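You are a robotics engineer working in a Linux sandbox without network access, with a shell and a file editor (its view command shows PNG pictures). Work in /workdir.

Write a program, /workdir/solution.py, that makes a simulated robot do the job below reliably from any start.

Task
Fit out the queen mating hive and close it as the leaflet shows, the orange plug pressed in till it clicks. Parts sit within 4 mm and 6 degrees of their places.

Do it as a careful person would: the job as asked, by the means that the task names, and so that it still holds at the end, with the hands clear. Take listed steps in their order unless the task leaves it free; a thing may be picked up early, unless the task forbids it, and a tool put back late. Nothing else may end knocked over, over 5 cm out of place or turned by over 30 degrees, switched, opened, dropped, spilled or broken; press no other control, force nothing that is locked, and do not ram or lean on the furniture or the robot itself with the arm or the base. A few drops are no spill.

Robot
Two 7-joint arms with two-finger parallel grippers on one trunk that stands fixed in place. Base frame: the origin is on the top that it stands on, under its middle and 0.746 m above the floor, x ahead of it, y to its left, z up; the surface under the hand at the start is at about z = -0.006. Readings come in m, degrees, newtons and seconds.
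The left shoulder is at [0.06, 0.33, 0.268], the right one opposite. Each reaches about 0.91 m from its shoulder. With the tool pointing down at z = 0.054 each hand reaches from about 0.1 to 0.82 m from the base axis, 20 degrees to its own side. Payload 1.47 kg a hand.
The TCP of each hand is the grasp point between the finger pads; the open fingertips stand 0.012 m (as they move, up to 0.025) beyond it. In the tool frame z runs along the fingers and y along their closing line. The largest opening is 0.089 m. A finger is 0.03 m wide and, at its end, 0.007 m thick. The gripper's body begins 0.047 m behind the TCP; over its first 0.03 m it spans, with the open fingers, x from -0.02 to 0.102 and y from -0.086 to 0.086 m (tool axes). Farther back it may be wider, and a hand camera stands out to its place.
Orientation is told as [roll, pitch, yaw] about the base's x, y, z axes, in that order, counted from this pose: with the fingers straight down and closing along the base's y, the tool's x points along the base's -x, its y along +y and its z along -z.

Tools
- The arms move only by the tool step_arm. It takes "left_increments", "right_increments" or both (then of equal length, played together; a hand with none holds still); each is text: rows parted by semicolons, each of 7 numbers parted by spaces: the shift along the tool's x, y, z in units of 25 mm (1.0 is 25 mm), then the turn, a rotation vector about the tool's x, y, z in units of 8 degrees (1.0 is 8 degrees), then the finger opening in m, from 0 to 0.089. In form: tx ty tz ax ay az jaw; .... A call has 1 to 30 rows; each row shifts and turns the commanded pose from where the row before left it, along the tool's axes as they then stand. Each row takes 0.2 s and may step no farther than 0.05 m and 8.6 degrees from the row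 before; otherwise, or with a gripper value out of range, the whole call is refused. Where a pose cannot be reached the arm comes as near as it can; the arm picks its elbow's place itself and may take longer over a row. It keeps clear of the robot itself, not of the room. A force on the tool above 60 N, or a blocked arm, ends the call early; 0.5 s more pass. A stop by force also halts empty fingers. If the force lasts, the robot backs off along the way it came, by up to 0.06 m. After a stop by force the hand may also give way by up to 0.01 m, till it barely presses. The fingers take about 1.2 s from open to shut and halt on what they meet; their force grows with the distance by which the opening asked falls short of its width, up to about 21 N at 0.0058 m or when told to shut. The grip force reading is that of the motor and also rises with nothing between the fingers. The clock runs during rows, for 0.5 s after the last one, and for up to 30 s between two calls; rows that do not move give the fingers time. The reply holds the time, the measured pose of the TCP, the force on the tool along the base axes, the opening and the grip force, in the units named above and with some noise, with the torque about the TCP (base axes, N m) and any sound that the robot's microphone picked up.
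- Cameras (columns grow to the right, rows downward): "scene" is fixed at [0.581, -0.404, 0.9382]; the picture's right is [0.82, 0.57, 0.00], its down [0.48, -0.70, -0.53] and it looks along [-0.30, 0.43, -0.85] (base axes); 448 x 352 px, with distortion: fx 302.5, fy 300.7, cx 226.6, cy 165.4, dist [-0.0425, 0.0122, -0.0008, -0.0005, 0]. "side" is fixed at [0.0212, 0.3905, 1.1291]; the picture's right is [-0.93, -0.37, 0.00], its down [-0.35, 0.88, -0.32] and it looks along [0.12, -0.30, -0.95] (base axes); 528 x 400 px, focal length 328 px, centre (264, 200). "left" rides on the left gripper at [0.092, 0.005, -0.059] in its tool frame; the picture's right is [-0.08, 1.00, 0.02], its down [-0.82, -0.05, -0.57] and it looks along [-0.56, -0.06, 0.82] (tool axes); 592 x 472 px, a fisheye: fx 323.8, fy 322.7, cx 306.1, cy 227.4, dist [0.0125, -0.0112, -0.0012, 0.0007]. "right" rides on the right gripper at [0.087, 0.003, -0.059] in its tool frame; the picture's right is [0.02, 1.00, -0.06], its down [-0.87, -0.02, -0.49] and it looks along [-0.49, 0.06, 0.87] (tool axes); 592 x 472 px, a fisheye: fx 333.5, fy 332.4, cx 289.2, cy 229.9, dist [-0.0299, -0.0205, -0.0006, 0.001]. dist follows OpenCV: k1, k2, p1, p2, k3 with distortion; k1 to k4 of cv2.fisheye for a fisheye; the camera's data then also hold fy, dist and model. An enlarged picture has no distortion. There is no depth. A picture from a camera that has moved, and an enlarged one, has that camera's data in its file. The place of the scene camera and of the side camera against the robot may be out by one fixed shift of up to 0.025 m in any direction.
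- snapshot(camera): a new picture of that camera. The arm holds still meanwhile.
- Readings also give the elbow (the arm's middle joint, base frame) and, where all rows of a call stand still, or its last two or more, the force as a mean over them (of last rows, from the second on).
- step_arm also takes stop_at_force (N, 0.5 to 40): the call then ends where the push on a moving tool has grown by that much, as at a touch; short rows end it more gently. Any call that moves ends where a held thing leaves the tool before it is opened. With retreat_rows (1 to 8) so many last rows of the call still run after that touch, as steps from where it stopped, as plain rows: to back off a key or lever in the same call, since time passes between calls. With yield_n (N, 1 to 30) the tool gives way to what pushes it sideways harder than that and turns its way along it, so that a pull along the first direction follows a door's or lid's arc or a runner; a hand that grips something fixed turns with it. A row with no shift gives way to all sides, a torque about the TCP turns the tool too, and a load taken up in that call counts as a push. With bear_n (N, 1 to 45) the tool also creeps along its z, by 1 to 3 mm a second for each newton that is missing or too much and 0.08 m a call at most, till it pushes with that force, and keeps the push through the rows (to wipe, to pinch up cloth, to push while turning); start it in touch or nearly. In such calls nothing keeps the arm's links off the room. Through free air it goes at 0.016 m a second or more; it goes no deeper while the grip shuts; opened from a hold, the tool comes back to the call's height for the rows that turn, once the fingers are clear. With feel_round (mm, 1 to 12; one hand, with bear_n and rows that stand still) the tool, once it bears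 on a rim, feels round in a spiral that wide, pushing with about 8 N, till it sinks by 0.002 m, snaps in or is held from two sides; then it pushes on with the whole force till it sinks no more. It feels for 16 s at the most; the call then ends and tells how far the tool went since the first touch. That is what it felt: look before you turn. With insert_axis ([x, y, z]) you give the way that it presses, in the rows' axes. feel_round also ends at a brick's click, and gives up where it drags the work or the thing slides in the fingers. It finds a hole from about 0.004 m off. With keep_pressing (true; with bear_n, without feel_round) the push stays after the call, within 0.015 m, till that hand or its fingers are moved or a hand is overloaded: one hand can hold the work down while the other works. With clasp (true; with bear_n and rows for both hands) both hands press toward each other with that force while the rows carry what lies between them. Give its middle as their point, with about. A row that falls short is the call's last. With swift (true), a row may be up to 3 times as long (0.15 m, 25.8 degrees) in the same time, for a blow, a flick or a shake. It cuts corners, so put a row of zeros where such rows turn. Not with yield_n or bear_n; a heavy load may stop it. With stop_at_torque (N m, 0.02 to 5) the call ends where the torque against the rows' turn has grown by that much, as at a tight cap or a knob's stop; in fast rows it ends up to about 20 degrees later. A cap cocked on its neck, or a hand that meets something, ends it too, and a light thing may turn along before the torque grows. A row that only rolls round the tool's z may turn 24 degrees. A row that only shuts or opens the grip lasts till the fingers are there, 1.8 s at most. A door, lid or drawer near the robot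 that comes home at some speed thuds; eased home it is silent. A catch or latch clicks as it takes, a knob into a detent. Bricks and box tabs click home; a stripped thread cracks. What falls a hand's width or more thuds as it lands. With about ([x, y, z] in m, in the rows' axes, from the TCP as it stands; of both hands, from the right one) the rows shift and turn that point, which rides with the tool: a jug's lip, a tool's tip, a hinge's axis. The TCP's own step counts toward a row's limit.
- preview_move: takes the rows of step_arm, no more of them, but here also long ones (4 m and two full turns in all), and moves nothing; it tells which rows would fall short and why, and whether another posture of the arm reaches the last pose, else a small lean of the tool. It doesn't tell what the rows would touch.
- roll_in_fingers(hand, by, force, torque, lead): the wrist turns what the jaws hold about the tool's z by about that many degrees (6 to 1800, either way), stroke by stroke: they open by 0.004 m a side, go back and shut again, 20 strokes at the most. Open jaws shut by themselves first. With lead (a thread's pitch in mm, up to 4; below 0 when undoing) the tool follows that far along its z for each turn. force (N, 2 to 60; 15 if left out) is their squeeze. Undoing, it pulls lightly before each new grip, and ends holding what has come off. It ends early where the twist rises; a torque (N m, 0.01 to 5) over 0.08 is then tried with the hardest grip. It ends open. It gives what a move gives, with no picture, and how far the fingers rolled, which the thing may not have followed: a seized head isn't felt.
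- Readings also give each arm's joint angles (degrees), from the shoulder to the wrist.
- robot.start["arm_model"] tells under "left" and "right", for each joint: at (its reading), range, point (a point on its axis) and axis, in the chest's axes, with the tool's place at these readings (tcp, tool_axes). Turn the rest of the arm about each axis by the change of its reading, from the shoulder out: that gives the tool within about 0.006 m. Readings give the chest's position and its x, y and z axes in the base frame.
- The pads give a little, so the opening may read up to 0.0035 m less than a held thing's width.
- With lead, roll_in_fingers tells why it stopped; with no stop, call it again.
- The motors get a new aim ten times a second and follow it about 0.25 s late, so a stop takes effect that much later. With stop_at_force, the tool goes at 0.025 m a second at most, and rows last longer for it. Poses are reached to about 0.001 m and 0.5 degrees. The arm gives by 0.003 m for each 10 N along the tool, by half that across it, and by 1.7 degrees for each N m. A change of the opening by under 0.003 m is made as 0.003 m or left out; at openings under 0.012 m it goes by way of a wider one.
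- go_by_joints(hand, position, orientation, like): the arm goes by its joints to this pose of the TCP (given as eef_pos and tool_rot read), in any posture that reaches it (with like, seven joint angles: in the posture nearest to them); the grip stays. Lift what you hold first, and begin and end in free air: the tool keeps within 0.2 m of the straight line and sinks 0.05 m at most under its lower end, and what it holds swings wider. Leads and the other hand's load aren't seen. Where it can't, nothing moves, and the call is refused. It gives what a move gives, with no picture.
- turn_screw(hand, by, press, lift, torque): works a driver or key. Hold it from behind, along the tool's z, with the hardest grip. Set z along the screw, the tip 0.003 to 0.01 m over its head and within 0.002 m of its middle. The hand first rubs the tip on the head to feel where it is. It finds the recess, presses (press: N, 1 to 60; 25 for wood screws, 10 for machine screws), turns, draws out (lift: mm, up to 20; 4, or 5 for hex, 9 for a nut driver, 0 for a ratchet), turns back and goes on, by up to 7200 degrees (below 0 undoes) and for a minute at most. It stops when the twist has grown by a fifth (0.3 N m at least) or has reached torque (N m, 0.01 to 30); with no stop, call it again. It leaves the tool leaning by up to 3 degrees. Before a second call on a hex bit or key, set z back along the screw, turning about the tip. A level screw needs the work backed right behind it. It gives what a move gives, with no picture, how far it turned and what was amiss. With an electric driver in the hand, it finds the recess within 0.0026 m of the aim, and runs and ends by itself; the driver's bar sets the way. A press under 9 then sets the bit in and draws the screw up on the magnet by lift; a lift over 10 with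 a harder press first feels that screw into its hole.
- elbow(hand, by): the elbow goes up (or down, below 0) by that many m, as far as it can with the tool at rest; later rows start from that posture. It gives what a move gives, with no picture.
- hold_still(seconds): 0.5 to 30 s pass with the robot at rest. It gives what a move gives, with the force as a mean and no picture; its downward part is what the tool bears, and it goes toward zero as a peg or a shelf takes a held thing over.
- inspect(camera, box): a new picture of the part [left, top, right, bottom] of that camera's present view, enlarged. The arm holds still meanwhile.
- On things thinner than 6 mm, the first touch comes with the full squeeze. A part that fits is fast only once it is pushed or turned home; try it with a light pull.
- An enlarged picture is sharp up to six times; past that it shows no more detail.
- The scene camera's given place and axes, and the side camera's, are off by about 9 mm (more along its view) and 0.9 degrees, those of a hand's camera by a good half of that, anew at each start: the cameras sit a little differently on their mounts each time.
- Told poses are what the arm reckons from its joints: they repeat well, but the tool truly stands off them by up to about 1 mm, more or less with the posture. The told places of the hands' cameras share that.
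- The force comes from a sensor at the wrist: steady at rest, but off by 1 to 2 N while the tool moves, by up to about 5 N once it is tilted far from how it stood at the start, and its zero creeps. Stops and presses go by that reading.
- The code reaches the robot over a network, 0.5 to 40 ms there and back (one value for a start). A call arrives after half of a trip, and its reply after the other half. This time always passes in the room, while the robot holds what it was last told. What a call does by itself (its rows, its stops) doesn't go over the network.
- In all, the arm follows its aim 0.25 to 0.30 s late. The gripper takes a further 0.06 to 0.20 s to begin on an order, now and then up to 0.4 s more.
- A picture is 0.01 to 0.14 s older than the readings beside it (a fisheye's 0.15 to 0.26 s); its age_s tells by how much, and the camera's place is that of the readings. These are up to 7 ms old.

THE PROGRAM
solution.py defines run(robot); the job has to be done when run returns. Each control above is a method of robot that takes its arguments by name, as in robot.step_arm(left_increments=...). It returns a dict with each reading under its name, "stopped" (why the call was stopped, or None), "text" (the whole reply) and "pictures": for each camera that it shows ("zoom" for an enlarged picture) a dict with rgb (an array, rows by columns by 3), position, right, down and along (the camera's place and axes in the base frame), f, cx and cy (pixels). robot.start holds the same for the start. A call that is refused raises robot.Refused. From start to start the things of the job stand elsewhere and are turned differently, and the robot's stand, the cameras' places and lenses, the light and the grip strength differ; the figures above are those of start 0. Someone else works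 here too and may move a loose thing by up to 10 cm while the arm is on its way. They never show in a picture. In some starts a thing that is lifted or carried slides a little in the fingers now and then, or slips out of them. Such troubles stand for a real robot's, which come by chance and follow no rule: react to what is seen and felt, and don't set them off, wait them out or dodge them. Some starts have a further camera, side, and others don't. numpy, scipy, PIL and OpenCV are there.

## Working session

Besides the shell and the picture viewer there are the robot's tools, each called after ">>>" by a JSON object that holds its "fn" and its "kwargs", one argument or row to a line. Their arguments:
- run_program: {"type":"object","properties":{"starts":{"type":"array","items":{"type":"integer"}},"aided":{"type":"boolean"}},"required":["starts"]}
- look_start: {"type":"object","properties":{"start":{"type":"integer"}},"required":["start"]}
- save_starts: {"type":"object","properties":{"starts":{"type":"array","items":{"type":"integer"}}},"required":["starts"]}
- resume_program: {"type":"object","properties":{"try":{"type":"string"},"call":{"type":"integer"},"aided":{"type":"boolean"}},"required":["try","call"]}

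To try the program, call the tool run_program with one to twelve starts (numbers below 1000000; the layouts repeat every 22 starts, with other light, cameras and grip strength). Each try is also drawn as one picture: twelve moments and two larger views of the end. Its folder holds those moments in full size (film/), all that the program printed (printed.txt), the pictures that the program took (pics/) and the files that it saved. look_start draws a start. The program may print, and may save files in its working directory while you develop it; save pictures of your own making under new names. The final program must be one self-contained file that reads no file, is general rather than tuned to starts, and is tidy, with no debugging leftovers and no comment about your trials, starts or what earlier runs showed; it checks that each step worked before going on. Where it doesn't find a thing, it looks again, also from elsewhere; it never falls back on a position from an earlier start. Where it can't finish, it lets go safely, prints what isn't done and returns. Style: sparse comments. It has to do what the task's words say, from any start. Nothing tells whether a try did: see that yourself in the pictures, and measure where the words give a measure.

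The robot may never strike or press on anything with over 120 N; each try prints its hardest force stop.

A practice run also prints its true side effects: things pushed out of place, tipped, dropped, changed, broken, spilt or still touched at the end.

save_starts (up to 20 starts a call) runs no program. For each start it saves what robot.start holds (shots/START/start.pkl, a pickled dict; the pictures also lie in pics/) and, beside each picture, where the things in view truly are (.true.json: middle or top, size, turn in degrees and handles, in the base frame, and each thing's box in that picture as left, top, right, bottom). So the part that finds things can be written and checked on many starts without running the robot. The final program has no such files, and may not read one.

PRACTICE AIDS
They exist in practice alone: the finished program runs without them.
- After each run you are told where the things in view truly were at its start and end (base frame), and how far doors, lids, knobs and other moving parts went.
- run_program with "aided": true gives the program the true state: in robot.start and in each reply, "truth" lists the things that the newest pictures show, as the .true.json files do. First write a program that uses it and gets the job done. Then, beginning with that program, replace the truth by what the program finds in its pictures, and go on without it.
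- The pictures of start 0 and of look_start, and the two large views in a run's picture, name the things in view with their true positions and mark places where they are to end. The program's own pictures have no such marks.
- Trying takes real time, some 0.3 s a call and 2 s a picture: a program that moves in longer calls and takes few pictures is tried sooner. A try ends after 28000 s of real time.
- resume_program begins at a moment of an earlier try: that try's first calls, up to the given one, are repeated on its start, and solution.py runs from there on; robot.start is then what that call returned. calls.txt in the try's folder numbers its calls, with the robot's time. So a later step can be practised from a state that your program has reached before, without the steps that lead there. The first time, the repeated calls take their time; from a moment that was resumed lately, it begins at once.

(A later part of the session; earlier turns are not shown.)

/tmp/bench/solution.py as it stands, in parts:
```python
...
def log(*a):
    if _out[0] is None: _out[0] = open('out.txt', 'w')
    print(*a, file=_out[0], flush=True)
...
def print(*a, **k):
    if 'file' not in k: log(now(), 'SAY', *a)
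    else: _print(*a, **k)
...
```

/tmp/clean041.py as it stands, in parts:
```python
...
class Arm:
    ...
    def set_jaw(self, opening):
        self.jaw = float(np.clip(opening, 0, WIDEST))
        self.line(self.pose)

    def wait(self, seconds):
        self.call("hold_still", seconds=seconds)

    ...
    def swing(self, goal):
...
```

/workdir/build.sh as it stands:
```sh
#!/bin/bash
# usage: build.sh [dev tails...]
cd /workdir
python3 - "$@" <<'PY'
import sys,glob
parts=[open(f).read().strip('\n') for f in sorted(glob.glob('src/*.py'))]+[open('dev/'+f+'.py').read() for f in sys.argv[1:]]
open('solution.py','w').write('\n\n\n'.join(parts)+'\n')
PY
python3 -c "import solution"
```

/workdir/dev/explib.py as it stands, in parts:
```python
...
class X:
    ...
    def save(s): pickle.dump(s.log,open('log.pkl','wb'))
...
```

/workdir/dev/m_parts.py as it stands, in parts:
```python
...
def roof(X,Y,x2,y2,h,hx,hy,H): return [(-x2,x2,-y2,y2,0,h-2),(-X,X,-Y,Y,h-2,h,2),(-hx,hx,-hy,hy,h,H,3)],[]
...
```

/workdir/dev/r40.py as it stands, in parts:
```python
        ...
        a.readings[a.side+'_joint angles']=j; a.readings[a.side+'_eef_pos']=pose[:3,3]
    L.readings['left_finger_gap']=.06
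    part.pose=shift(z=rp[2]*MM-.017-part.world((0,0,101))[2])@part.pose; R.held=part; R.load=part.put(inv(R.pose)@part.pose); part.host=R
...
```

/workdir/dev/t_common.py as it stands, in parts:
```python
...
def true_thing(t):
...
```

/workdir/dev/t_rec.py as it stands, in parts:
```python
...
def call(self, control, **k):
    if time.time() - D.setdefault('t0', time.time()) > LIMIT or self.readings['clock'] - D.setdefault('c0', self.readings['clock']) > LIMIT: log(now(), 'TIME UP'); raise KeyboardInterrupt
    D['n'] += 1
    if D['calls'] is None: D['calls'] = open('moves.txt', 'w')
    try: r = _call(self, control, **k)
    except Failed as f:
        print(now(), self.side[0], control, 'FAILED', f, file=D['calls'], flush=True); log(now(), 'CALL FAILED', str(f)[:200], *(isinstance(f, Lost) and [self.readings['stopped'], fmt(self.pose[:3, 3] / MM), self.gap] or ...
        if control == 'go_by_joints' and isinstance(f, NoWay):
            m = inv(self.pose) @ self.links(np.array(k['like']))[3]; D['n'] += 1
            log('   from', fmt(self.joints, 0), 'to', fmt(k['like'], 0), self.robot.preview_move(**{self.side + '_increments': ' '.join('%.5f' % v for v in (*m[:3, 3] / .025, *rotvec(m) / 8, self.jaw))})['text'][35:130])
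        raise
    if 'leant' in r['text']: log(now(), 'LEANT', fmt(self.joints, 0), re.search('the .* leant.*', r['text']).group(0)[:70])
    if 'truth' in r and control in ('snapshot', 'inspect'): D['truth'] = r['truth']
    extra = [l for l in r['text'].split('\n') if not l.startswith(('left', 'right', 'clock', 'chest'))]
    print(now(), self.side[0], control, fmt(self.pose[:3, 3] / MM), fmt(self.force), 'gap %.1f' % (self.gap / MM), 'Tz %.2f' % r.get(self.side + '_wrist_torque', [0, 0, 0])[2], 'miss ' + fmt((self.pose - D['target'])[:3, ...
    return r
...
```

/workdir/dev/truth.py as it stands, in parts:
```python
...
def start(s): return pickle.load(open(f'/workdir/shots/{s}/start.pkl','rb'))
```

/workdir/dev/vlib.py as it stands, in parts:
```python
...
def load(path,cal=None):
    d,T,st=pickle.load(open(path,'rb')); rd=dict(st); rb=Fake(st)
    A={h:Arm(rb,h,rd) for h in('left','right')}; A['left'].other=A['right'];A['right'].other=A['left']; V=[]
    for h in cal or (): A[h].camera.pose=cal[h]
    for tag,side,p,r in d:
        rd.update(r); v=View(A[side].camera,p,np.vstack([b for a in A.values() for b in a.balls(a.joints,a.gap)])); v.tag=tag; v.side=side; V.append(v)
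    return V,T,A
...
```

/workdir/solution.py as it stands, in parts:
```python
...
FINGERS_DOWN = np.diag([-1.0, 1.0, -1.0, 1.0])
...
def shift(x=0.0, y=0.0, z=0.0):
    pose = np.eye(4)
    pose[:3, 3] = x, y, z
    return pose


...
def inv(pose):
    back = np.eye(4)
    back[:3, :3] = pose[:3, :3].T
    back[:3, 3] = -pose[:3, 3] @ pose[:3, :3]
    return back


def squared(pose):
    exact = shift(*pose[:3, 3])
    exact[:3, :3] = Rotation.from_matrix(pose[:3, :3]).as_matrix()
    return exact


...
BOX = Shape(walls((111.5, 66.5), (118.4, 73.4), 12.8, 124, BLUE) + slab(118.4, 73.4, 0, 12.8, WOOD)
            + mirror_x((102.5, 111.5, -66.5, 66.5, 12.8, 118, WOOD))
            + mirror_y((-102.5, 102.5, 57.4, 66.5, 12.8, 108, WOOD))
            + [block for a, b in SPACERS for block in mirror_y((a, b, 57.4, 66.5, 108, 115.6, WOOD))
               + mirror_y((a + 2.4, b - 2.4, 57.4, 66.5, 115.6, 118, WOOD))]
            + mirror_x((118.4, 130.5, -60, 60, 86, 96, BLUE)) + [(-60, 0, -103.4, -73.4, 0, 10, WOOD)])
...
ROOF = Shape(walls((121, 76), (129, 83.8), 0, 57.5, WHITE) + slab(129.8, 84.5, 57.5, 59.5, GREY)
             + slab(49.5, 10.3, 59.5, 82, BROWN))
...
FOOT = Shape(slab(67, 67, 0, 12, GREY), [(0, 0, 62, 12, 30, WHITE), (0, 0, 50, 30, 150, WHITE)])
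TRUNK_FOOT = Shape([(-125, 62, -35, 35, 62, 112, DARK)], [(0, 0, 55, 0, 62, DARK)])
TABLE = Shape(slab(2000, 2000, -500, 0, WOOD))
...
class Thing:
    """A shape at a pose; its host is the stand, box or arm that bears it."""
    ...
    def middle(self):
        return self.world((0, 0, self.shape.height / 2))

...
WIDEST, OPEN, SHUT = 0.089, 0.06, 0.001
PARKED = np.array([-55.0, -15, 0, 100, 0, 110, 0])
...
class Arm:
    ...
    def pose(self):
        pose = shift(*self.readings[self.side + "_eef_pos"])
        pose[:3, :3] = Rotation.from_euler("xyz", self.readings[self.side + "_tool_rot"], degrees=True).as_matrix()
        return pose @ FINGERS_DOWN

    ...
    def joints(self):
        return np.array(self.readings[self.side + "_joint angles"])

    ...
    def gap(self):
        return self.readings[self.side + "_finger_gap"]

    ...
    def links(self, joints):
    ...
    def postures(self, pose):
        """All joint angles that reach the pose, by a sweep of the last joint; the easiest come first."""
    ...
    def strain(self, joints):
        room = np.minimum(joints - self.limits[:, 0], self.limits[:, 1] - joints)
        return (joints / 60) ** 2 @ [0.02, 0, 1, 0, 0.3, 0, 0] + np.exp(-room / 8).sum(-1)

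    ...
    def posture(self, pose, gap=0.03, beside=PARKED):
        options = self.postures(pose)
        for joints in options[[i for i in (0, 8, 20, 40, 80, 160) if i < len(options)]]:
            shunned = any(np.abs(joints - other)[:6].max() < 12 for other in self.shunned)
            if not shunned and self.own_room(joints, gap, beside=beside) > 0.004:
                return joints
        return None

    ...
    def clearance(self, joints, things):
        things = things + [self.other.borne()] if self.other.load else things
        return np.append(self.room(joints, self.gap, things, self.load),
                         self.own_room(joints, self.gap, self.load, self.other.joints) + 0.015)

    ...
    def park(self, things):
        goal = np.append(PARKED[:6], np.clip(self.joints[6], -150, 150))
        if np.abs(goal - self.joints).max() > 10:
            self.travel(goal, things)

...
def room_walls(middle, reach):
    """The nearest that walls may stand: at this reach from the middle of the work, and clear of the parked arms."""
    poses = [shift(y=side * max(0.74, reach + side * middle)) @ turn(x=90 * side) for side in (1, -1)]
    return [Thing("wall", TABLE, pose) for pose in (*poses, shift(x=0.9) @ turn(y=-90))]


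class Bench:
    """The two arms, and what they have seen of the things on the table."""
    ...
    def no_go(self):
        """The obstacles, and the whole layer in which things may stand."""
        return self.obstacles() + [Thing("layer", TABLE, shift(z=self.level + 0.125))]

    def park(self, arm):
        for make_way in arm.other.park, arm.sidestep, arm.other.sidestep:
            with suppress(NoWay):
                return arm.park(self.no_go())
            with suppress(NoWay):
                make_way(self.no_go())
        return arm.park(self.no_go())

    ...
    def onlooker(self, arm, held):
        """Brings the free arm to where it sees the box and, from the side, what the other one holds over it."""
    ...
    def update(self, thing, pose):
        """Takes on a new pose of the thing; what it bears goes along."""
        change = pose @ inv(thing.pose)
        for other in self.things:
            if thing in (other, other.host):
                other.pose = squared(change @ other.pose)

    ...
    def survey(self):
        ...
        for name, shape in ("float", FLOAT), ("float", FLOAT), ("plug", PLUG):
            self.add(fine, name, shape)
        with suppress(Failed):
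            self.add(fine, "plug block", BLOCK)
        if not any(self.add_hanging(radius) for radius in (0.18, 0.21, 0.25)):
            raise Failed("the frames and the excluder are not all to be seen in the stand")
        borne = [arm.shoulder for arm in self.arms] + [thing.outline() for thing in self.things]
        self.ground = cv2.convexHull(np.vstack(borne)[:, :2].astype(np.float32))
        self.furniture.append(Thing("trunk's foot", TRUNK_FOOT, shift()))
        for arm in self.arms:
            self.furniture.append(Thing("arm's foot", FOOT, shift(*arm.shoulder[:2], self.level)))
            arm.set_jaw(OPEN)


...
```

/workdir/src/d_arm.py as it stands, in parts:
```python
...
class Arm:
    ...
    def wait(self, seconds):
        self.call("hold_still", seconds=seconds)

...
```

```bash
cd /workdir && sed -n '660,702p' runs/042_start359/calls.txt | tr '\n' ';' | sed 's/go_by_joints/J/g; s/step_arm/s/g; s/hold_still/h/g'; echo; head -3 runs/042_start359/calls.txt; ls runs/042_start359 runs/042_start359/film; for f in 700_left 710_left 714_left 716_zoom; do cat runs/042_start359/pics/$f.json | tr -d ' \n' | cut -c1-420; echo; done; cat dev/t_res.py; cat dev/t_rec.py | head -120
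```

```text
660 1049.8 s s;661 1051.4 s J;662 1053.8 s J;663 1055.9 s J;664 1058.4 s J;665 1060.1 s J;666 1061.9 s J;667 1063.2 s J;668 1064.8 s J;669 1066.5 s J;670 1067.7 s J;671 1069.3 s J;672 1071.0 s J;673 1072.3 s J;674 1073.8 s J;675 1075.5 s J;676 1076.3 s s;677 1077.4 s J;678 1079.2 s J;679 1081.0 s J;680 1081.8 s s;681 1083.1 s J;682 1084.8 s J;683 1086.7 s J;684 1087.5 s s;685 1089.5 s J;686 1091.2 s J;687 1093.0 s J;688 1093.8 s s;689 1095.0 s J;690 1096.7 s J;691 1099.3 s J;692 1100.3 s s;693 1102.3 s J;694 1104.1 s J;695 1106.1 s J;696 1107.0 s s;697 1108.3 s J;698 1110.2 s J;699 1112.9 s J;700 1113.8 s s;701 1115.1 s J;702 1116.8 s J;
1 1.9 s go_by_joints
2 3.8 s go_by_joints
3 5.7 s go_by_joints
runs/042_start359:
calls.txt
film
film.png
pics
printed.txt
solution.py

runs/042_start359/film:
00_0s.png
01_35s.png
02_76s.png
03_142s.png
04_210s.png
05_293s.png
06_364s.png
07_502s.png
08_705s.png
09_869s.png
10_1021s.png
11_1174s.png
{"position":[0.497,0.243,0.1795],"right":[-0.9478,0.3155,0.045],"down":[0.2952,0.8164,0.4964],"along":[0.1198,0.4838,-0.8669],"f":304.3,"cx":289.9,"cy":232.9,"fy":303.3,"dist":[0.0126,-0.0051,-0.0048,0.0011],"model":"fisheye","age_s":0.209}

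{"position":[0.3958,0.0468,0.3289],"right":[0.9779,-0.2047,0.0422],"down":[-0.1983,-0.845,0.4966],"along":[-0.0661,-0.494,-0.867],"f":304.3,"cx":289.9,"cy":232.9,"fy":303.3,"dist":[0.0126,-0.0051,-0.0048,0.0011],"model":"fisheye","age_s":0.201}

{"position":[0.3958,0.0469,0.3289],"right":[0.9779,-0.2047,0.0421],"down":[-0.1983,-0.845,0.4966],"along":[-0.0661,-0.494,-0.867],"f":304.3,"cx":289.9,"cy":232.9,"fy":303.3,"dist":[0.0126,-0.0051,-0.0048,0.0011],"model":"fisheye","age_s":0.212}

{"position":[-0.0195,-0.2469,0.5239],"right":[-0.5132,0.8551,-0.0736],"down":[0.3921,0.3098,0.8662],"along":[0.7636,0.4157,-0.4942],"f":798.2,"cx":296.2,"cy":500.5,"age_s":0.207}

RESUME = b'eJzVWgdYU8napoSqWJG1oIIV1gYWVDQOxXBUEJSioiKEkAAhJBASFdeCBVGMC8hRcVFElKKouGsBlDDBFQsoEpoIrAVYqRIUxcu1/Sc5OSheN/Kv3Hu5w/NkzvnmmzPv+828c74JCSEdTJysJCtbUCOBmg/Hnx6EumGXemy+f0DwVHcah0uf6s9n8XypXC41GBX0defSaRx2EI/Lp/HQaFSgJvNEBRpsL9wlGrVVCkWtlT3RMNQRNbJVtiXZknajPuoCNS9ecABd2kmFMQfduwdvVxUoz0ft7e2XfMSK7MNWiYd67rUO8bgUp6FWJYGZd61mRL9JBzbkrH5Pc6Gw4e45y21uZUBuh4Tfx+MS8IueZraL/pqFe2zigNH+Dx/Gtz0UvhB4RGbUaGTjTFuB1vG7XL+zwVBJYWkFKAbDR81HU8rHR7srm0EYvp3WmftfNjwGWY6b00qzmuDV0pIk/7JK4e5H4qjMiCeEHRB+H2fFqbyIaSLHOfHXe6JVYMdZyl69t0+Ew3ZFz4kobhAS47ZuiQ3qCXwZWYNGbTMXg10PV1fHiFvgiJtjaxuNq8k6WUaBaFIFYQeE3/QHA68N+VN5gX7DeWfkXSGMsF1h2sBTyfawKXrU4nO2E1+Ydr8ewZczMD9rOakZag4+Gz6/+RGMmL+u3IVbSH5b7D59xeg8ILcDwu/Is/53SOQkssr4IJ37RY8BOyb1eoV+HnnA3AkdF6/fIH+UFQm49Oxqj8xv8KjFP89sq4TVsy4f236nGTYr7UN1FsWQKZE6lw/NLgZyOyD8IpeUGjflxZLDF5o+tgsrAX5jGtfk5wuEueOWJh98H09Wlo87m7SlR/CVOwc8V+KkgNdbHBPOtEug4Qf7oRqHUsmvju/dYVyJEnZA+KU9dfUQ14vIHw6nvzxWewf+zk45OXZOjjDVq4/mGacUMjHujpWZPYKv9gn1nXpcC/xJObJY/2gRvG9YsSjkYgk5Xbh+jd+te0BuB4TfJLsRUWUZyUJRxJhzmS5ieIJBoixILSE/bn0V5sM/3YkvhxLZI/gKDUeO4/VvhA9nGwcpH6iGsXNti969ziTfnGFq0lZ/BcjtgPB7O2Jj6Z1n8eRnHb6Nc36LA7/2rXGQzL9AvmKXuz7l5eVOfGU6N3oEn9TLgrKLPGTsth+XxjdDNvPItbBfqiAzIf34qPiHQNb+HhUSdl3cD1iYxzxBEm8C+Tg4Dv2ZMnwe9oeFXiOKXbbSgsD34hszaCbN4pwE/nDgsPuv46/DvL4FtKG3jpMfJmSMCZxVBOR2QPiRY53p20pihFamnoF999wCG/qsKeu35QTZNVA4WTII7dxfHu+s6ZH4XQirjUXtxGD2kUH1/e+3wPjdA8gzJiNg6KNqk+unKsCbllob7fstoMR9Fy8G87MBTytenfAERSYdaT8NEkNk26z8hdtpcFltmu6DZQOB7hkdnX9i+8uxM7m148J2fnf8jJQX2u07fg60Jew9bfNSAlko2LdmrAWILJ+z4lJTOSi2Ob4LvJSAGBcv01WY34fymhu2qgwYGz5CpPfjA0i9ruc0LJsOrpiMdIqdSQHOF+Mm/wPDV+l3qa7+1PfjEzTmppkvEYOVSsWuVCx+7XTxwaIzbuCP8qPLDLZWgoeUq/tXYfFznFLvuhTzW3fSvf7iDh9w5JHz8Uvqd2HTxyq3xbF+sOBowvZJp+xBwpPcyW0Yvt1v1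E2mbPt+fPVZx8A0BzFQetO8/reCFhiyViv5zRJr6EpZrVt7+yE4LyhyHVjQArxmbMt+ZS8G6CLzCNfIvVBjQ2L0M60SuM4zdrZEsgdMLy4bYKXqDQ4kHbJYi+ErOTlPb1fz9+NT4mX7H1gqBv1HZBU0Y/giN807Mt17KOBuPst6trwKzAvU3deA4QuZlbIsCvMrzBo4iTbYDfSdqbepH7gJD865liPyXgt/Pphg2xI1F7KoNhfeYfiEfifnJJOY3cJHF6jzfHzZ3rK0zkig6snZiApUrRxWoYqQ987MSzVUhm5o47gH+iy7VvBlLe3Fw5JXEpfDYaACkqODg41Cmr0zgSNouuqKZLTSxI9ltXhbQReaakE8KtsLy8CdnC3tFyok+vHi6N/zrTAFaNslcQpb4AD1dXxRTJ7w/sAJB0ITKwg7IPyetUmWa6b0XTDLLH+x0sdCyJi36TRzfJ/syetImSdTXnYSNczr2wNEJ/Dy7enGreD2XGPdQ88kYHXo/DYbHUkn0T40LmcD28CTQ+VK6Vo7Oqy0V0i3dyaWBN0ryfhyfV9ZLKsRWtflq8ryxWiq2i1WPKe9MzslSJ5OK5GRWm1YKqsvIF1JqjPodC86FxWo21AoCymOCqn2zkSXoHpzH07RrAqn3G9XWVedMlgcKg9buDZ2DpbOCon2zoyZILrEGidGisTrpSpd5tTnls/t/710myA3OgsntSIEr6Pedp1FUgCL7429VJbZuSAK51A6WO/L2gma7CH4nOW24vRM1bvqUltK08CTxaH5YSvWys7B2lYh2955BiDYLubi7IrXlsvqqqYvpcml+tOl0nS0XEpRSLR3Hia6mRIxlbHdnamCffzvnUd6lGLvPNL0KMXeeSrqbu6uSd9IY/FlmYEmZZW1ncu3coPecMj6u3Tp0q/cg3iys5l9Z7FVIf7oAi0Gn8v25fG5dPz8psajerKkG5azpZWd4g2LAKiYwCci3fXrmTNc11E/1Z2v2w1UFgtl2n5jsX+QZ+bdA6+kJPeHZREN/ZThc/CFvdvP6RGSTFepnv9NFMENrQvhMRVN8Av7N+btv0LxLyjAe3elpfmbs/T3Zq+HKAo0WHQqg0WXZvgUSyeKnUJVxmeGFzwKjYUpza9dtd9LwBayofWJwY3kOLLmatNDtUBuh4SfWcn47Sv0XwtzGp8EIVuuwHuLPQacFb0S6quGb7g2o0lIHE2VekSVuY89N/jqYdnhFzVBtS+Py2f7TQwyYHA4GF9tZ0cXe1t3GwcHxcearpH79nz0tN/3za82levfSZn0t8lWnP3nWv/c81/YP/nVmA0XrTEo/QtS/6F9l3lcqtf4bun1/09xTXFWje7I0r+g8J+hSBcos1Hb7QISjeqPfykq/de3ZgAnyJfny2F/ZWqJ55pcm9i/z+UiwNq4KXGydSFoSE9TrROUy54rUOP6evvwFPQ+WKLlM4aVAkM3F150fS0BrysfbA+yQaGsN8mLs0HR0PkDbl3N2N8Mop5vBrPWnQH2ngNWzb1UJR+ayuKwvRX0HlvZsZWZVQVyI0w3TDHkABu0Xd09phkfWpmBIhY8A1mMBCq0jdhdIG2GtGB3wdidf8MRrPwiUGFI73j9GNKCIfYN+hpdEj6mQaR0qNGn4DDSin5TftsPp1jrN1WbLYHU6S4mP56egY+t5s/xorNQgQbDN8iHHizNa6jedPcgFAH51ge3q4/7g/+vI6hgN/0FKr6f/YLAZ/DXfj8wYJkKPvXl+FdbSt/6vv51MC2/0PwMSGgT+v10oBledZq378KJKsjTu3M5ZWU6UD+YlJrcJgEBmfdHab1JBYHBomBYwgchE8VR1fwAuChhXYRkPArCB4tHj4qtgqbFL7Oocc3AI+7JHe+689/9/yz+o03u3theP/RN8Koni3YDjsewEzdW8qHeIoHp1F8D4fCcVGYMshseNTE9tRPzK9P/uWXeYgvQGl5U5Wq/GXhPLvce6cYHf24yP1ZWMR+eoq2j1GB+xrtHLrnY7N+tVBfbI7qrlyU/7Zxml1QEVnvNe+ywPx36TWo//Ef0g27qRdQcN39yyVWQMuvePHuxBGiNiFtnnB8JuqUXx4xRoU3LG+USzYDSndXyxdNu6qXD9Nn58bVPAWc7CZNMMlTd2Gec0dZG2ZplVmKLCZMBT5qZ3JMLhvtULhGZYFjxcjHhgpGL6VuCCUm32FF9aw+wxD5jru2GBkUcd42CYLlwzME3BVPH2odp5uuCYUow1H9DEetbps4w87wK22HyjTeOjbA0pkaSVPsUVu0TixlVV8CZkZdrKcUS0CCYSHs4LQM2sM04eWlJUKlwW1+SkgkI2RdtfC43EuoZRnvpvHgKj0be1XixpRHUk2YONJt/7rsVcc8tHenAVvChRcN+S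ZztBSicu4m6wVZgLbq/f1i4H9D0Ntc9O9cLNhud39GO+eVEd3g5Ga8FKZUTBQblgSDUID4q2MUKznug/GbstLWwT1VclPTwN01E+VN/vke38MmOcfi8SJVBYtEZPNmVCpUnfb8gFhS27qanyHlEBOpfX49Ya4yIzMRNoaMyHBEL9w/ypomtJx9okwMRC+cQ2bMREY1JDsBs2MO5VLa37PwnfZqI/gR3sJBf0GVWNyW51S3kM+vXfTUJX0b8N31XighfC0W+GMoAji+bR6AE5zOWSykioHSU9Go0QgSN3o1mmOq1Wv+spikCKv843D6JWY+A++XnUo+7xOLNO0//aOIynYo1q7ejNkE7ECD+2fCQo3A+/vCS0YZTNphGIqBIMMQuxl0DAcUusWSN27bdai6Xykh9PAIKt+UfMDe+hYA86w9ro8T2GEkSdaNvEMGRgPzpArZ+zvHPG9PzViaHIaCOl8Xc2lH5RQjKZYebewh8oJqW3tC/A4FNMlab5c1pDjq7liojoPlOaCvHdyEC82TrgYyHoFm0cxD78H4EVKSabeofeRgBOeesfr/TchfvXdFCGx2upYqA5xgvt7teCDA3q27St56C93YiAjgctyKAQE4XqAexfL3wnwHuxQtdoMqjBaA4LEGdFO5n0TnrRttDR9PoAi0eh8Nyp26kd0aIiAcC/LfARViHzpFxlISVGB2Bwz9DCQiUhPVTfOl84gWCCY1pie1qMqEhdnhIRdNkSQoDERmiUnnpYrIolMtKNVS24hALpyGYFo3aERE1UWahM63x5/RilTHtPkHs1BBULLG/aF4fNkml7+KrCCwvCDB/uzUKk4POcyNBHQlvTqa/D6/IfI3AstL7Z+7F7cKa25Yy9UY5yDV06FrMreodCMypfYN5VmLNB06qOU0Y2q3mco8zXtf/MQeB6fEdWn6ZAgTcTg+Z6Z9bhjF0+cTwXwUGPhcYrLOwP5WS44Ip7V3m2ISjG7/YRG4VPNTDSCLwDib3iFw1BLTgVPHmmuz1ty/NXYWAhvE22kl2JghIxC9wjPWWe2fb3kxBQA0XocyRzEJgwQrS0GheFt67VnbNxPykBCuudl260KZVfX/G1VsItCbWcOfSZa7DGRLiYnrIly8od5duZzwsLMm7r08IOYaApEnMulLGfTrT81NUPomKOpPUuEQwBAHy0XDgndZOUVl/pjlFyPh8gbo3l8Nne30lT9GWZhJhstSbMfNbqfey7RuNQHIqCfSjqICDicPBQO0pC9qv/wBGapaRLS+1LfCbtJ78SOX0gieHdYRmWtOzx6X+IMzLYWRL7cn1KdkJ9XULRPll2dYDNMC58/rZ0hctf+r/AY7X4pc='
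STOP_AFTER = 2
LIMIT = 1500
import traceback, base64, zlib
NAMES = {'box': 'blue hive box', 'frame': 'comb frame', 'float': 'cork float', 'crown board': 'crown board', 'roof': 'hive roof', 'lid': 'narrow feeder lid', 'stand': 'frame stand',
         'plug': 'orange queen cell plug', 'plug block': 'plug block', 'feeder': 'white syrup feeder', 'excluder': 'wire queen excluder'}
SHAPE_NAME = {v: k for k, v in list(globals().items()) if isinstance(v, Shape)}
D = dict(truth=[], views=[], fits=[], n=0, bench=None, calls=None)
LIMIT = 7200; RESUME = None; STOP_AFTER = 99; SKIP = ()
def pack(t): return (t.name, SHAPE_NAME.get(t.shape), t.pose.copy(), t.scale.copy())
def unpack(p): return Thing(p[0], globals()[p[1]], p[2], p[3])
def fmt(v, d=1): return '[' + ' '.join('%.*f' % (d, x) for x in v) + ']'
def truth_of(t, T=None):
    c = t.world((t.shape.low.min(0) + t.shape.high.max(0)) / 2); T = [u for u in (D['truth'] if T is None else T) if u['name'] == NAMES.get(t.name)]
    return (min(T, key=lambda u: norm(c - u['centre'])) if T else None), c
def err(t, T=None):
    u, c = truth_of(t, T)
    if u is None: return '-'
    return '%s y%.1f t%.0f/%d' % (fmt((c - u['centre']) / MM), (heading(t.pose[:3, 0]) - u['yaw'] + 45) % 90 - 45, lean(t.pose), u['tilt'])
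def now(): return '%4.0f #%d' % (D['bench'].arms[0].readings['clock'], D['n'])
_call = Arm.call
def call(self, control, **k):
    if time.time() - D.setdefault('t0', time.time()) > LIMIT or self.readings['clock'] - D.setdefault('c0', self.readings['clock']) > LIMIT: log(now(), 'TIME UP'); raise KeyboardInterrupt
    D['n'] += 1
    if D['calls'] is None: D['calls'] = open('moves.txt', 'w')
    try: r = _call(self, control, **k)
    except Failed as f:
        print(now(), self.side[0], control, 'FAILED', f, file=D['calls'], flush=True); log(now(), 'CALL FAILED', str(f)[:200], *(isinstance(f, Lost) and [self.readings['stopped'], fmt(self.pose[:3, 3] / MM), self.gap] or []))
        if control == 'go_by_joints' and isinstance(f, NoWay):
            m = inv(self.pose) @ self.links(np.array(k['like']))[3]; D['n'] += 1
            log('   from', fmt(self.joints, 0), 'to', fmt(k['like'], 0), self.robot.preview_move(**{self.side + '_increments': ' '.join('%.5f' % v for v in (*m[:3, 3] / .025, *rotvec(m) / 8, self.jaw))})['text'][35:130])
        raise
    if 'leant' in r['text']: log(now(), 'LEANT', fmt(self.joints, 0), re.search('the .* leant.*', r['text']).group(0)[:70])
    if 'truth' in r and control in ('snapshot', 'inspect'): D['truth'] = r['truth']
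    extra = [l for l in r['text'].split('\n') if not l.startswith(('left', 'right', 'clock', 'chest'))]
    print(now(), self.side[0], control, fmt(self.pose[:3, 3] / MM), fmt(self.force), 'gap %.1f' % (self.gap / MM), 'Tz %.2f' % r.get(self.side + '_wrist_torque', [0, 0, 0])[2], 'miss ' + fmt((self.pose - D['target'])[:3, 3] / MM) + '%.1f' % norm(rotvec(inv(self.pose) @ D['target'])) if control == 'step_arm' else '', ' | '.join(extra)[:300], file=D['calls'], flush=True)
    return r
Arm.call = call
def rows(self, target, step, _rows=Arm.rows):
    D['target'] = target; return _rows(self, target, step)
Arm.rows = rows
_look = Arm.look
def look(self, target, radius):
    v = _look(self, target, radius); v.id = len(D['views'])
    D['views'].append(dict(n=D['n'], side=self.side, lens={k: x for k, x in v.lens.items() if k != 'rgb'}, truth=D['truth'], png=cv2.imencode('.jpg', v.lens['rgb'], [1, 97, 7, 0x111111])[1],
                           rd={k: x for k, x in self.readings.items() if k not in ('pictures', 'truth', 'text', 'arm_model')}))
    return v
Arm.look = look
def track(self, thing, views, spread, frame=None, least=SEEN, _track=Bench.track):
    before = thing.put(thing.pose); D['fits'].append((pack(thing), [v.id for v in views], spread, [pack(o) for o in self.others(thing)], frame, thing.host in self.arms))
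    ok = _track(self, thing, views, spread, frame, least); f = np.eye(4) if frame is None else frame
    log(now(), '  track', len(D['fits']) - 1, thing.name, 'held' * (thing.host in self.arms), '%.2f' % D['last'].score, 'd', fmt((D['last'].middle - before.middle) @ f[:3, :3] / MM), fmt(rotvec(D['last'].pose @ inv(before.pose)) @ f[:3, :3]), 'err', err(D['last']), '' if ok else 'NOT SEEN')
    return ok
Bench.track = track
_fit = fit
def fit(*a, **k):
    D['last'] = _fit(*a, **k)
    if D.get('rum') is not None and a[2] is ANYHOW: D['rum'].append(D['last'])
    return D['last']
def rummage(self, thing, spot, host, seat, _r=Bench.rummage):
    n = len(D['views']); t0 = time.process_time(); D.setdefault('rums', []).append((state(self), self.things.index(thing), spot))
    s = _r(self, thing, spot, host, seat)
    log(now(), 'RUMMAGE', thing.name, s.score > LIKELY, 'views %d-%d' % (n, len(D['views']) - 1), 'top %.2f %s' % (s.score, err(s)), 'at', fmt(s.middle / MM, 0), '%.0fs' % (time.process_time() - t0))
    return s
Bench.rummage = rummage
_plan = plan_move
def plan_move(bench, part, host, seats):
    D.setdefault('plans', []).append((state(bench), bench.things.index(part), seats))
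    m = _plan(bench, part, host, seats)
    if not m: log(now(), 'PLAN', len(D['plans']) - 1, 'NONE'); return m
    g = m.start.giver; log(now(), 'PLAN', len(D['plans']) - 1, part.name, 'HANDOVER w%.0f s%.0f' % (g.grip.width / MM, slant(part.pose @ g.grip.pose)) if g else '', m.arm.side, 'to', m.host.name, 'slant %.0f/%.0f drop %.0f cost %.1f' % (slant(part.pose @ m.grip.pose), slant(m.seat @ m.grip.pose), m.drop / MM, m.cost), 'pull %.1f at %s slant %.0f' % (m.start.pull, fmt(bench.stand.local(m.start.helper.pose[:3, 3]), 0), slant(m.start.helper.pose)) if m.start.helper else ''); return m
_tl = track_load
def track_load(bench, arm, views):
    t = arm.borne(); before = t.put(t.pose); f = t.pose @ arm.grip.spot; t0 = time.process_time()
    D['fits'].append((pack(t), [v.id for v in views], (1, 1, 1, 1, 1, arm.grip.spin), [pack(o) for o in bench.others(t)], f, True)); _tl(bench, arm, views)
    log(now(), '  track', len(D['fits']) - 1, t.name, 'held', '%.2f' % t.score, 'd', fmt((t.middle - before.middle) @ f[:3, :3] / MM), fmt(rotvec(t.pose @ inv(before.pose)) @ f[:3, :3]), 'v%d %.0fs' % (len(views), time.process_time() - t0), 'err', err(t))
_sl = stand_lift
def stand_lift(bench, arm):
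    v = _sl(bench, arm); log(now(), '  lift %.1f score %.2f view %d' % (v / MM, D['last'].score, len(D['views']) - 1), err(D['last'])); return v
_print = print
def print(*a, **k):
    if 'file' not in k: log(now(), 'SAY', *a)
    else: _print(*a, **k)
def state(b):
    return dict(homes=[t.home for t in b.things], things=[pack(t) for t in b.things], hosts=[b.things.index(t.host) if t.host in b.things else None for t in b.things], furniture=[pack(t) for t in b.furniture], n=D['n'],
                cams=[(a.camera.lens, a.camera.size, a.camera.mount, a.camera.pose) for a in b.arms], model=b.arms[0].robot.start['arm_model'], ground=b.ground)
def restore(robot, S):
    robot.start.update(arm_model=S['model'], pictures={h: dict(c[0], rgb=np.zeros((472, 592, 3), np.uint8)) for h, c in zip(('left', 'right'), S['cams'])})
    b = _Bench(robot); b.things = [unpack(p) for p in S['things']]; b.furniture = [unpack(p) for p in S['furniture']]; D['n'] = S['n']
    for t, h in zip(b.things, S['hosts']): t.host = None if h is None else b.things[h]
    for a, c in zip(b.arms, S['cams']): a.camera.lens, a.camera.size, a.camera.mount, a.camera.pose = c
    if b.things: b.table, b.box, b.stand = b.furniture[0], b.things[0], ([t for t in b.things if t.shape is STAND] + [None])[0]
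    for i in SKIP:
        st = ALL_STEPS[i]; h, ss = seats_for(b, st); b.fitted[min((t for t in b.things if t.name == st.name), key=lambda t: norm((h.pose @ ss[0] - t.pose)[:3, 3]))] = st
    b.survey = lambda: None; b.ground = S.get('ground')
    if b.ground is None and b.things: b.ground = cv2.convexHull(np.vstack([a.shoulder for a in b.arms] + [t.outline() for t in b.things])[:, :2].astype(np.float32))
    return b
_Bench = Bench
def Bench(robot):
    D['bench'] = restore(robot, pickle.loads(zlib.decompress(base64.b64decode(RESUME)))) if RESUME else _Bench(robot); return D['bench']
_fit_part = fit_part
def fit_part(bench, part, step):
    k = ALL_STEPS.index(step); pickle.dump(state(bench), open('state%d.pkl' % k, 'wb')); log(now(), 'STEP', k, step.name)
    if k == 0:
        T = [u for v in D['views'] for u in v['truth']]; log('scale %.4f level %.1f' % (bench.box.scale[0], bench.level / MM))
        for t in bench.things: log('   found', t.name, '%.2f' % t.score, err(t, T))
    if k >= STOP_AFTER: raise KeyboardInterrupt
    return _fit_part(bench, part, step)
ALL_STEPS = list(STEPS)
_run = run
def run(robot):
    STEPS[:] = [s for i, s in enumerate(ALL_STEPS) if i not in SKIP]
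    try: _run(robot)
    except KeyboardInterrupt: pass
    except Exception: log(traceback.format_exc()); _print('CRASH')
    log(now(), 'END')
    pickle.dump(dict(views=D['views'], fits=D['fits'], rums=D.get('rums'), plans=D.get('plans'), state=state(D['bench'])), open('rec.pkl', 'wb'))
```

```bash
cd /workdir && python - <<'E'
from PIL import Image
ims=[Image.open(f'runs/042_start359/pics/{n}.png').convert('RGB') for n in ('710_left','714_left','716_zoom')]
ims=[i.resize((int(i.width*400/i.height),400)) for i in ims]
o=Image.new('RGB',(sum(i.width for i in ims),400));x=0
for i in ims:o.paste(i,(x,0));x+=i.width
o.save('view/r042_359.jpg')
E
```

```text
(no output)
```

View /workdir/view/r042_359.jpg

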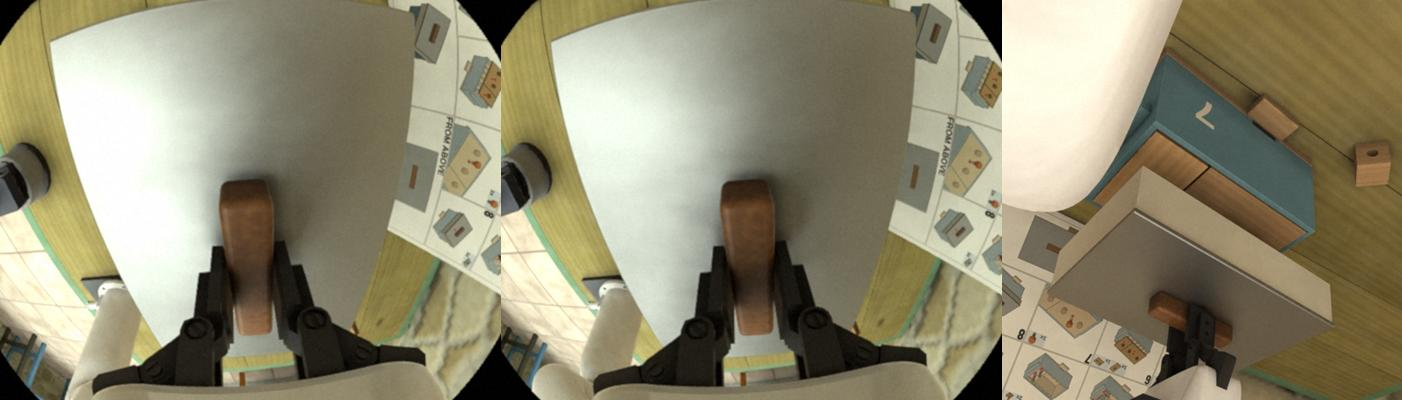

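>>> {"fn": "save_starts", "kwargs": {
  "starts": [359]
}}

```text
shots/359: start.pkl, pics/000_scene.true.json, pics/000_right.true.json, pics/000_left.true.json, pics/000_side.true.json
```

```bash
cd /workdir && cat dev/rlib.py | cut -c1-220 | head -40; cat dev/r74.py | cut -c1-220; cat dev/t_common.py | cut -c1-200; sed -n 1,52p solution.py; sed -n '648,660p' runs/042_start359/calls.txt | tr '\n' ';'; grep -n "do not get a view" -B6 solution.py
```

```text
from vlib import *
import solution,glob,builtins
print=builtins.print
class Rec:
    def __init__(s,name):
        s.path=glob.glob(f'/workdir/runs/{name}')[0]; R=pickle.load(open(s.path+'/rec.pkl','rb')); s.R=R; s.fits=R['fits']; s.cache={}
        s.B=restore(Fake(dict(R['views'][0]['rd'])),R['state'])
    def view(s,i):
        if i not in s.cache:
            if len(s.cache)>25: s.cache.clear()
            d=s.R['views'][i]; s.B.arms[0].readings.update(d['rd']); a=s.B.arms[d['side']=='right']
            v=View(a.camera,dict(d['lens'],rgb=cv2.imdecode(d['png'],1)),np.vstack([b for a in s.B.arms for b in a.balls(a.joints,a.gap)])); v.truth=d['truth']; v.tool=a.pose; v.id=i; s.cache[i]=v
        return s.cache[i]
    def case(s,k):
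        t,ids,spread,others,frame,held=s.fits[k]
        return unpack(t),[s.view(i) for i in ids],spread,[unpack(o) for o in others],frame
def sheet(ims,cols,size,f='a.jpg'):
    ims=[cv2.resize(im,(size,size*im.shape[0]//im.shape[1]),interpolation=cv2.INTER_AREA) for im in ims]; h=max(i.shape[0] for i in ims)
    ims=[np.pad(i,((0,h-i.shape[0]),(0,0),(0,0))) for i in ims]; ims+=[0*ims[0]]*(-len(ims)%cols)
    cv2.imwrite('/workdir/view/'+f,np.vstack([np.hstack(ims[i:i+cols]) for i in range(0,len(ims),cols)])[...,::-1])
def surveys(pat='*'):
    for f in sorted(glob.glob(f'/workdir/runs/{pat}/state0.pkl')):
        try: r=Rec(f.split('/')[-2])
        except Exception: continue
        r.S=pickle.load(open(f,'rb')); r.name=f.split('/')[-2]; r.ids=[i for i,d in enumerate(r.R['views']) if d['n']<=r.S['n']]
        T={}
        for i in r.ids:
            for u in r.R['views'][i]['truth']: T[(u['name'],*np.round(u['centre'],2))]=u
        r.T=list(T.values()); r.things=[unpack(p) for p in r.S['things']]
        yield r
from r59 import *
solution.log=lambda *a:None
def desc(m,part): return '%s %s to %s slant %.0f/%.0f w%.0f depth %.0f drop %.0f cost %.1f'%('HANDOVER'*bool(m.start.giver),m.arm.side,m.host.name,slant(part.pose@m.grip.pose),slant(m.seat@m.grip.pose),m.grip.width/MM,pa
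if __name__=='__main__':
  for a in sys.argv[1:]:
    name,ks=a.split(':'); r=Rec(name)
    for k in map(int,ks.split(',')):
        B,part,host,seats=case(r,k); t0=time.time(); print(name,k,part.name,fmt(part.middle/MM,0),fmt(part.pose[:3,2]),desc(solution._plan(B,part,host,seats),part),'%.0fs'%(time.time()-t0),flush=True)
import pickle, time
np.set_printoptions(suppress=True, linewidth=200, precision=2)
_out = [None]
def log(*a):
    if _out[0] is None: _out[0] = open('out.txt', 'w')
    print(*a, file=_out[0], flush=True)
SHAPES = {'blue hive box': BOX, 'comb frame': FRAME, 'cork float': FLOAT, 'crown board': CROWN, 'hive roof': ROOF, 'narrow feeder lid': LID,
          'orange queen cell plug': PLUG, 'plug block': BLOCK, 'white syrup feeder': FEEDER, 'wire queen excluder': EXCLUDER}
def true_thing(t):
    size = np.array(t['size']) / MM
    pose = shift(*t['centre'][:2], t['foot_top_z'][0]) @ turn(z=t['yaw'])
    if t['name'] == 'frame stand': return Thing(t['name'], STAND, pose, size / [274, 154, 100])
    if t['name'] not in SHAPES:
        y = np.linspace(-size[1] / 2, size[1] / 2, 7)
        return Thing(t['name'], Shape([(-size[0] / 2, size[0] / 2, y[i], y[i + 1], 0, size[2] * (i + 1) / 6, WHITE) for i in range(6)]), pose)
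    shape = SHAPES[t['name']]; nominal = shape.high.max(0) - shape.low.min(0); s = size.max() / nominal.max()
    if shape is BOX: pose = pose @ shift(y=0.015 * s)
    return Thing(t['name'], shape, pose, s)
"""Fits out the queen mating hive and closes it, in the order of the leaflet."""
import copy
import itertools
import re
from collections import namedtuple
from contextlib import contextmanager, suppress
from functools import cache, cached_property

import cv2
import numpy as np
from scipy import linalg, ndimage, optimize, spatial
from scipy.spatial.transform import Rotation

MM = 0.001
UP = np.array([0.0, 0.0, 1.0])
FINGERS_DOWN = np.diag([-1.0, 1.0, -1.0, 1.0])


class Failed(Exception):
    """A step did not work; it is given up once it has failed so many times in the same way."""
    times = 6


class NoWay(Failed):
    """An arm cannot get to a posture."""
    times = 12


class Jammed(Failed):
    """A part does not come out from between the stand's rails without force."""
    times = 1


class Blocked(Failed):
    """Something keeps a part out of its seat."""


class Lost(Failed):
    def __init__(self, thing, how="is not where it was"):
        super().__init__(f"the {thing.name} {how}")
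        self.thing = thing


class Gone(Lost):
    """A thing was looked for all over the table in vain."""
    times = 2


class Slipped(Lost):
    """A part has left the fingers; even if it fell into its place, it is taken and set down anew."""


648 1028.7 s step_arm;649 1030.0 s step_arm;650 1033.0 s step_arm;651 1038.5 s go_by_joints;652 1039.5 s hold_still;653 1039.5 s snapshot;654 1042.6 s go_by_joints;655 1046.6 s go_by_joints;656 1047.7 s hold_still;657 1047.7 s snapshot;658 1048.7 s hold_still;659 1048.8 s inspect;660 1049.8 s step_arm;472-
473-class Plan:
474-    """The views laid on level planes and merged, over a patch of the table."""
475-
476-    def __init__(self, views, low, high, cell):
477-        if len(views) < 2:
478:            raise Failed("the cameras do not get a view of the place")
```

```bash
cd /workdir && cat > dev/mock.py <<'E'
import sys,pickle,json,glob,time
sys.path.insert(0,'/workdir')
from solution import *
import solution
exec(open('/workdir/dev/t_common.py').read())
class Mock:
    class Refused(Exception): pass
    def __init__(s,n): s.start=pickle.load(open(f'/workdir/shots/{n}/start.pkl','rb')); s.verbose=True
    def put(s,arm,joints):
        pose=arm.links(np.array(joints,float))[3]
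        arm.readings.update({arm.side+'_joint angles':list(joints),arm.side+'_eef_pos':list(pose[:3,3]),arm.side+'_tool_rot':list(Rotation.from_matrix((pose@FINGERS_DOWN)[:3,:3]).as_euler('xyz',degrees=True))})
    def go_by_joints(s,hand,position,orientation,like):
        arm=s.B.arms[hand=='right']; s.put(arm,like)
        if s.verbose: print('   J',hand,np.round(like))
        return dict(text='',stopped=None)
def make(n):
    R=Mock(n); B=R.B=Bench(R); T={}
    for f in glob.glob(f'/workdir/shots/{n}/pics/*.true.json'):
        J=json.load(open(f)); J=J if isinstance(J,list) else J['things']
        for u in J: T[(u['name'],*np.round(u['centre'],2))]=u
    things=[true_thing(u) for u in T.values()]
    B.box=next(t for t in things if t.shape is BOX); B.things=things
    B.table=Thing('table',TABLE,shift(z=B.box.pose[2,3])); B.furniture=[B.table,*room_walls(B.box.middle[1],.9),Thing("trunk's foot",TRUNK_FOOT,shift())]
    for a in B.arms:
        B.furniture.append(Thing("arm's foot",FOOT,shift(*a.shoulder[:2],B.level))); R.put(a,PARKED); a.readings[a.side+'_finger_gap']=OPEN
    return R,B
E
cat > dev/k1.py <<'E'
from mock import *
R,B=make(359); L,Rt=B.arms; roof=next(t for t in B.things if t.shape is ROOF)
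def tool(arm,f):
    j=json.load(open(f'/workdir/runs/042_start359/pics/{f}.json')); c=shift(*j['position']); c[:3,:3]=np.array([j['right'],j['down'],j['along']]).T; return squared(c@inv(arm.camera.mount))
p0=tool(L,'700_left'); p=tool(L,'710_left'); print(p[:3,3]); R.put(L,L.posture(p)); print('left',L.joints)
roof.pose=shift(z=.1*B.box.scale[0]+.06)@B.box.pose; roof.pose[2,3]=p[2,3]-.07; L.readings['left_finger_gap']=.018
L.held,L.load=roof,roof.put(inv(L.pose)@roof.pose); roof.host=L
print('right seen',tool(Rt,'716_zoom')[:3,3],Rt.postures(tool(Rt,'716_zoom'))[[0,8,20,40]])
B.onlooker(Rt,roof); print((Rt.pose@Rt.camera.mount)[:3,3],Rt.clearance(Rt.joints,B.no_go()).min(),Rt.strain(Rt.joints))
try: B.park(Rt); print('parked')
except Failed as f: print(f)
E
cd dev && python k1.py
```

```text
[ 0.38 -0.04  0.27]
left [ 46.85   2.69   1.91 107.52   0.12  69.93 131.  ]
right seen [ 0.07 -0.18  0.52] [[  70.53  -63.78   15.36  115.81   -8.36  106.11 -136.  ]
 [  67.88  -64.45   15.56  115.89   -7.1   105.79 -138.  ]
 [  77.96  -61.95   14.66  115.56  -11.81  107.25 -130.5 ]
 [  86.29  -60.02   13.61  115.18  -15.47  108.94 -124.5 ]]
   J right [  8. -39.   8. 108.  -4. 108. -68.]
   J right [  71.  -64.   15.  116.   -8.  106. -136.]
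[-0.02 -0.25  0.52] 0.05810000000000001 0.10861514629556099
   J right [   8.  -39.    8.  108.   -4.  108. -136.]
   J right [ -55.  -15.    0.  100.    0.  110. -136.]
parked
```

```bash
cd /workdir && cat > dev/t_probe.py <<'E'
_call = Arm.call
def call(self, control, **k):
    try: r = _call(self, control, **k)
    except Failed as f:
        log(self.side, 'REFUSED', np.round(k['like']), str(f)[:260]); raise
    log(self.side, control, np.round(self.joints), np.round(self.pose[:3, 3], 3), r['stopped'], np.round(k.get('like', [])))
    return r
Arm.call = call
def run(robot):
    B = Bench(robot); L, R = B.arms
    for a in R, L: B.park(a)
    B.furniture = room_walls(-0.037, 0.9)
    for a in B.arms: a.set_jaw(OPEN)
    L.swing(np.array([46.85, 2.69, 1.91, 107.52, 0.12, 69.93, 131.]))
    R.swing(np.array([70.53, -63.78, 15.36, 115.81, -8.36, 106.11, -136.]))
    R.wait(.5); R.set_jaw(OPEN); log('PARK')
    try: B.park(R)
    except Failed as f: log(f)
E
./build.sh t_common t_probe
```

```text
(no output)
```

>>> {"fn": "resume_program", "kwargs": {
  "try": "042_start359",
  "call": 0
}}

```text
refused: call: 1 to 743 in that try
```

```bash
cd /workdir && d=$(ls -td runs/* | head -1); echo $d; cut -c1-330 $d/out.txt | head -50
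```

```text
runs/042_start363cut: runs/042_start363/out.txt: No such file or directory
```

>>> {"fn": "resume_program", "kwargs": {
  "try": "042_start359",
  "call": 1
}}

```text
start 359: the program crashed; ended at 2 s after 0 calls; force stops 0; side effects: none; picture: runs/044_start359/film.png
truly, at the start (base frame, m): blue hive box middle [0.369, -0.037, 0.049], turned -97.0 degrees; comb frame middle [0.42, -0.329, 0.049], turned -63.0 degrees; comb frame middle [0.44, -0.384, 0.049], turned -73.0 degrees; comb frame middle [0.455, -0.43, 0.049], turned -68.0 degrees; comb frame middle [0.471, -0.481, 0.049], turned -64.0 degrees; wire queen excluder middle [0.404, -0.284, 0.046], turned -71.0 degrees; white syrup feeder middle [0.141, -0.111, 0.039], turned -153.0 degrees; cork float middle [0.258, -0.396, 0.035], turned 43.0 degrees; cork float middle [0.133, -0.515, 0.035], turned 40.0 degrees; crown board middle [0.253, 0.36, 0.004], turned 11.0 degrees; narrow feeder lid middle [0.403, 0.165, 0.004], turned -91.0 degrees; hive roof middle [0.519, 0.326, 0.029], turned 76.0 degrees; orange queen cell plug middle [0.536, 0.06, 0.001], turned 133.0 degrees; plug block middle [0.28, 0.13, 0.009], turned -48.0 degrees; frame stand middle [0.436, -0.376, 0.039], turned -71.0 degrees
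truly, at the end (base frame, m): blue hive box middle [0.369, -0.037, 0.049], turned -97.0 degrees; comb frame middle [0.42, -0.329, 0.049], turned -63.0 degrees; comb frame middle [0.44, -0.384, 0.049], turned -73.0 degrees; comb frame middle [0.455, -0.43, 0.049], turned -68.0 degrees; comb frame middle [0.471, -0.481, 0.049], turned -64.0 degrees; wire queen excluder middle [0.404, -0.284, 0.046], turned -71.0 degrees; white syrup feeder middle [0.141, -0.111, 0.039], turned -153.0 degrees; cork float middle [0.258, -0.396, 0.035], turned 43.0 degrees; cork float middle [0.133, -0.515, 0.035], turned 40.0 degrees; crown board middle [0.253, 0.36, 0.004], turned 11.0 degrees; narrow feeder lid middle [0.403, 0.165, 0.004], turned -91.0 degrees; hive roof middle [0.519, 0.326, 0.029], turned 76.0 degrees; orange queen cell plug middle [0.536, 0.06, 0.001], turned 133.0 degrees; frame stand middle [0.436, -0.376, 0.039], turned -71.0 degrees; plug block middle [0.28, 0.13, 0.009], turned -48.0 degrees
Traceback (most recent call last):
  File "solution.py", line 1985, in run
    B = Bench(robot); L, R = B.arms
  File "solution.py", line 989, in __init__
    self.arms = left, right = [Arm(robot, side, readings) for side in ("left", "right")]
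                               ~~~^^^^^^^^^^^^^^^^^^^^^^^
  File "solution.py", line 709, in __init__
    self.camera = Camera(robot.start["pictures"][side], self.pose)
                         ~~~~~~~~~~~~~~~~~~~~~~~^^^^^^
KeyError: 'left'
```

```bash
cd /workdir && d=$(ls -td runs/* | head -1); echo $d; cut -c1-330 $d/out.txt | head -50
```

```text
runs/044_start359cut: runs/044_start359/out.txt: No such file or directory
```

```bash
cd /workdir && sed -i 's/^    B = Bench(robot); L, R = B.arms/    robot.start["pictures"] = {s: robot.snapshot(camera=s)["pictures"][s] for s in ("left", "right")}\n&/' dev/t_probe.py && ./build.sh t_common t_probe
```

```text
(no output)
```

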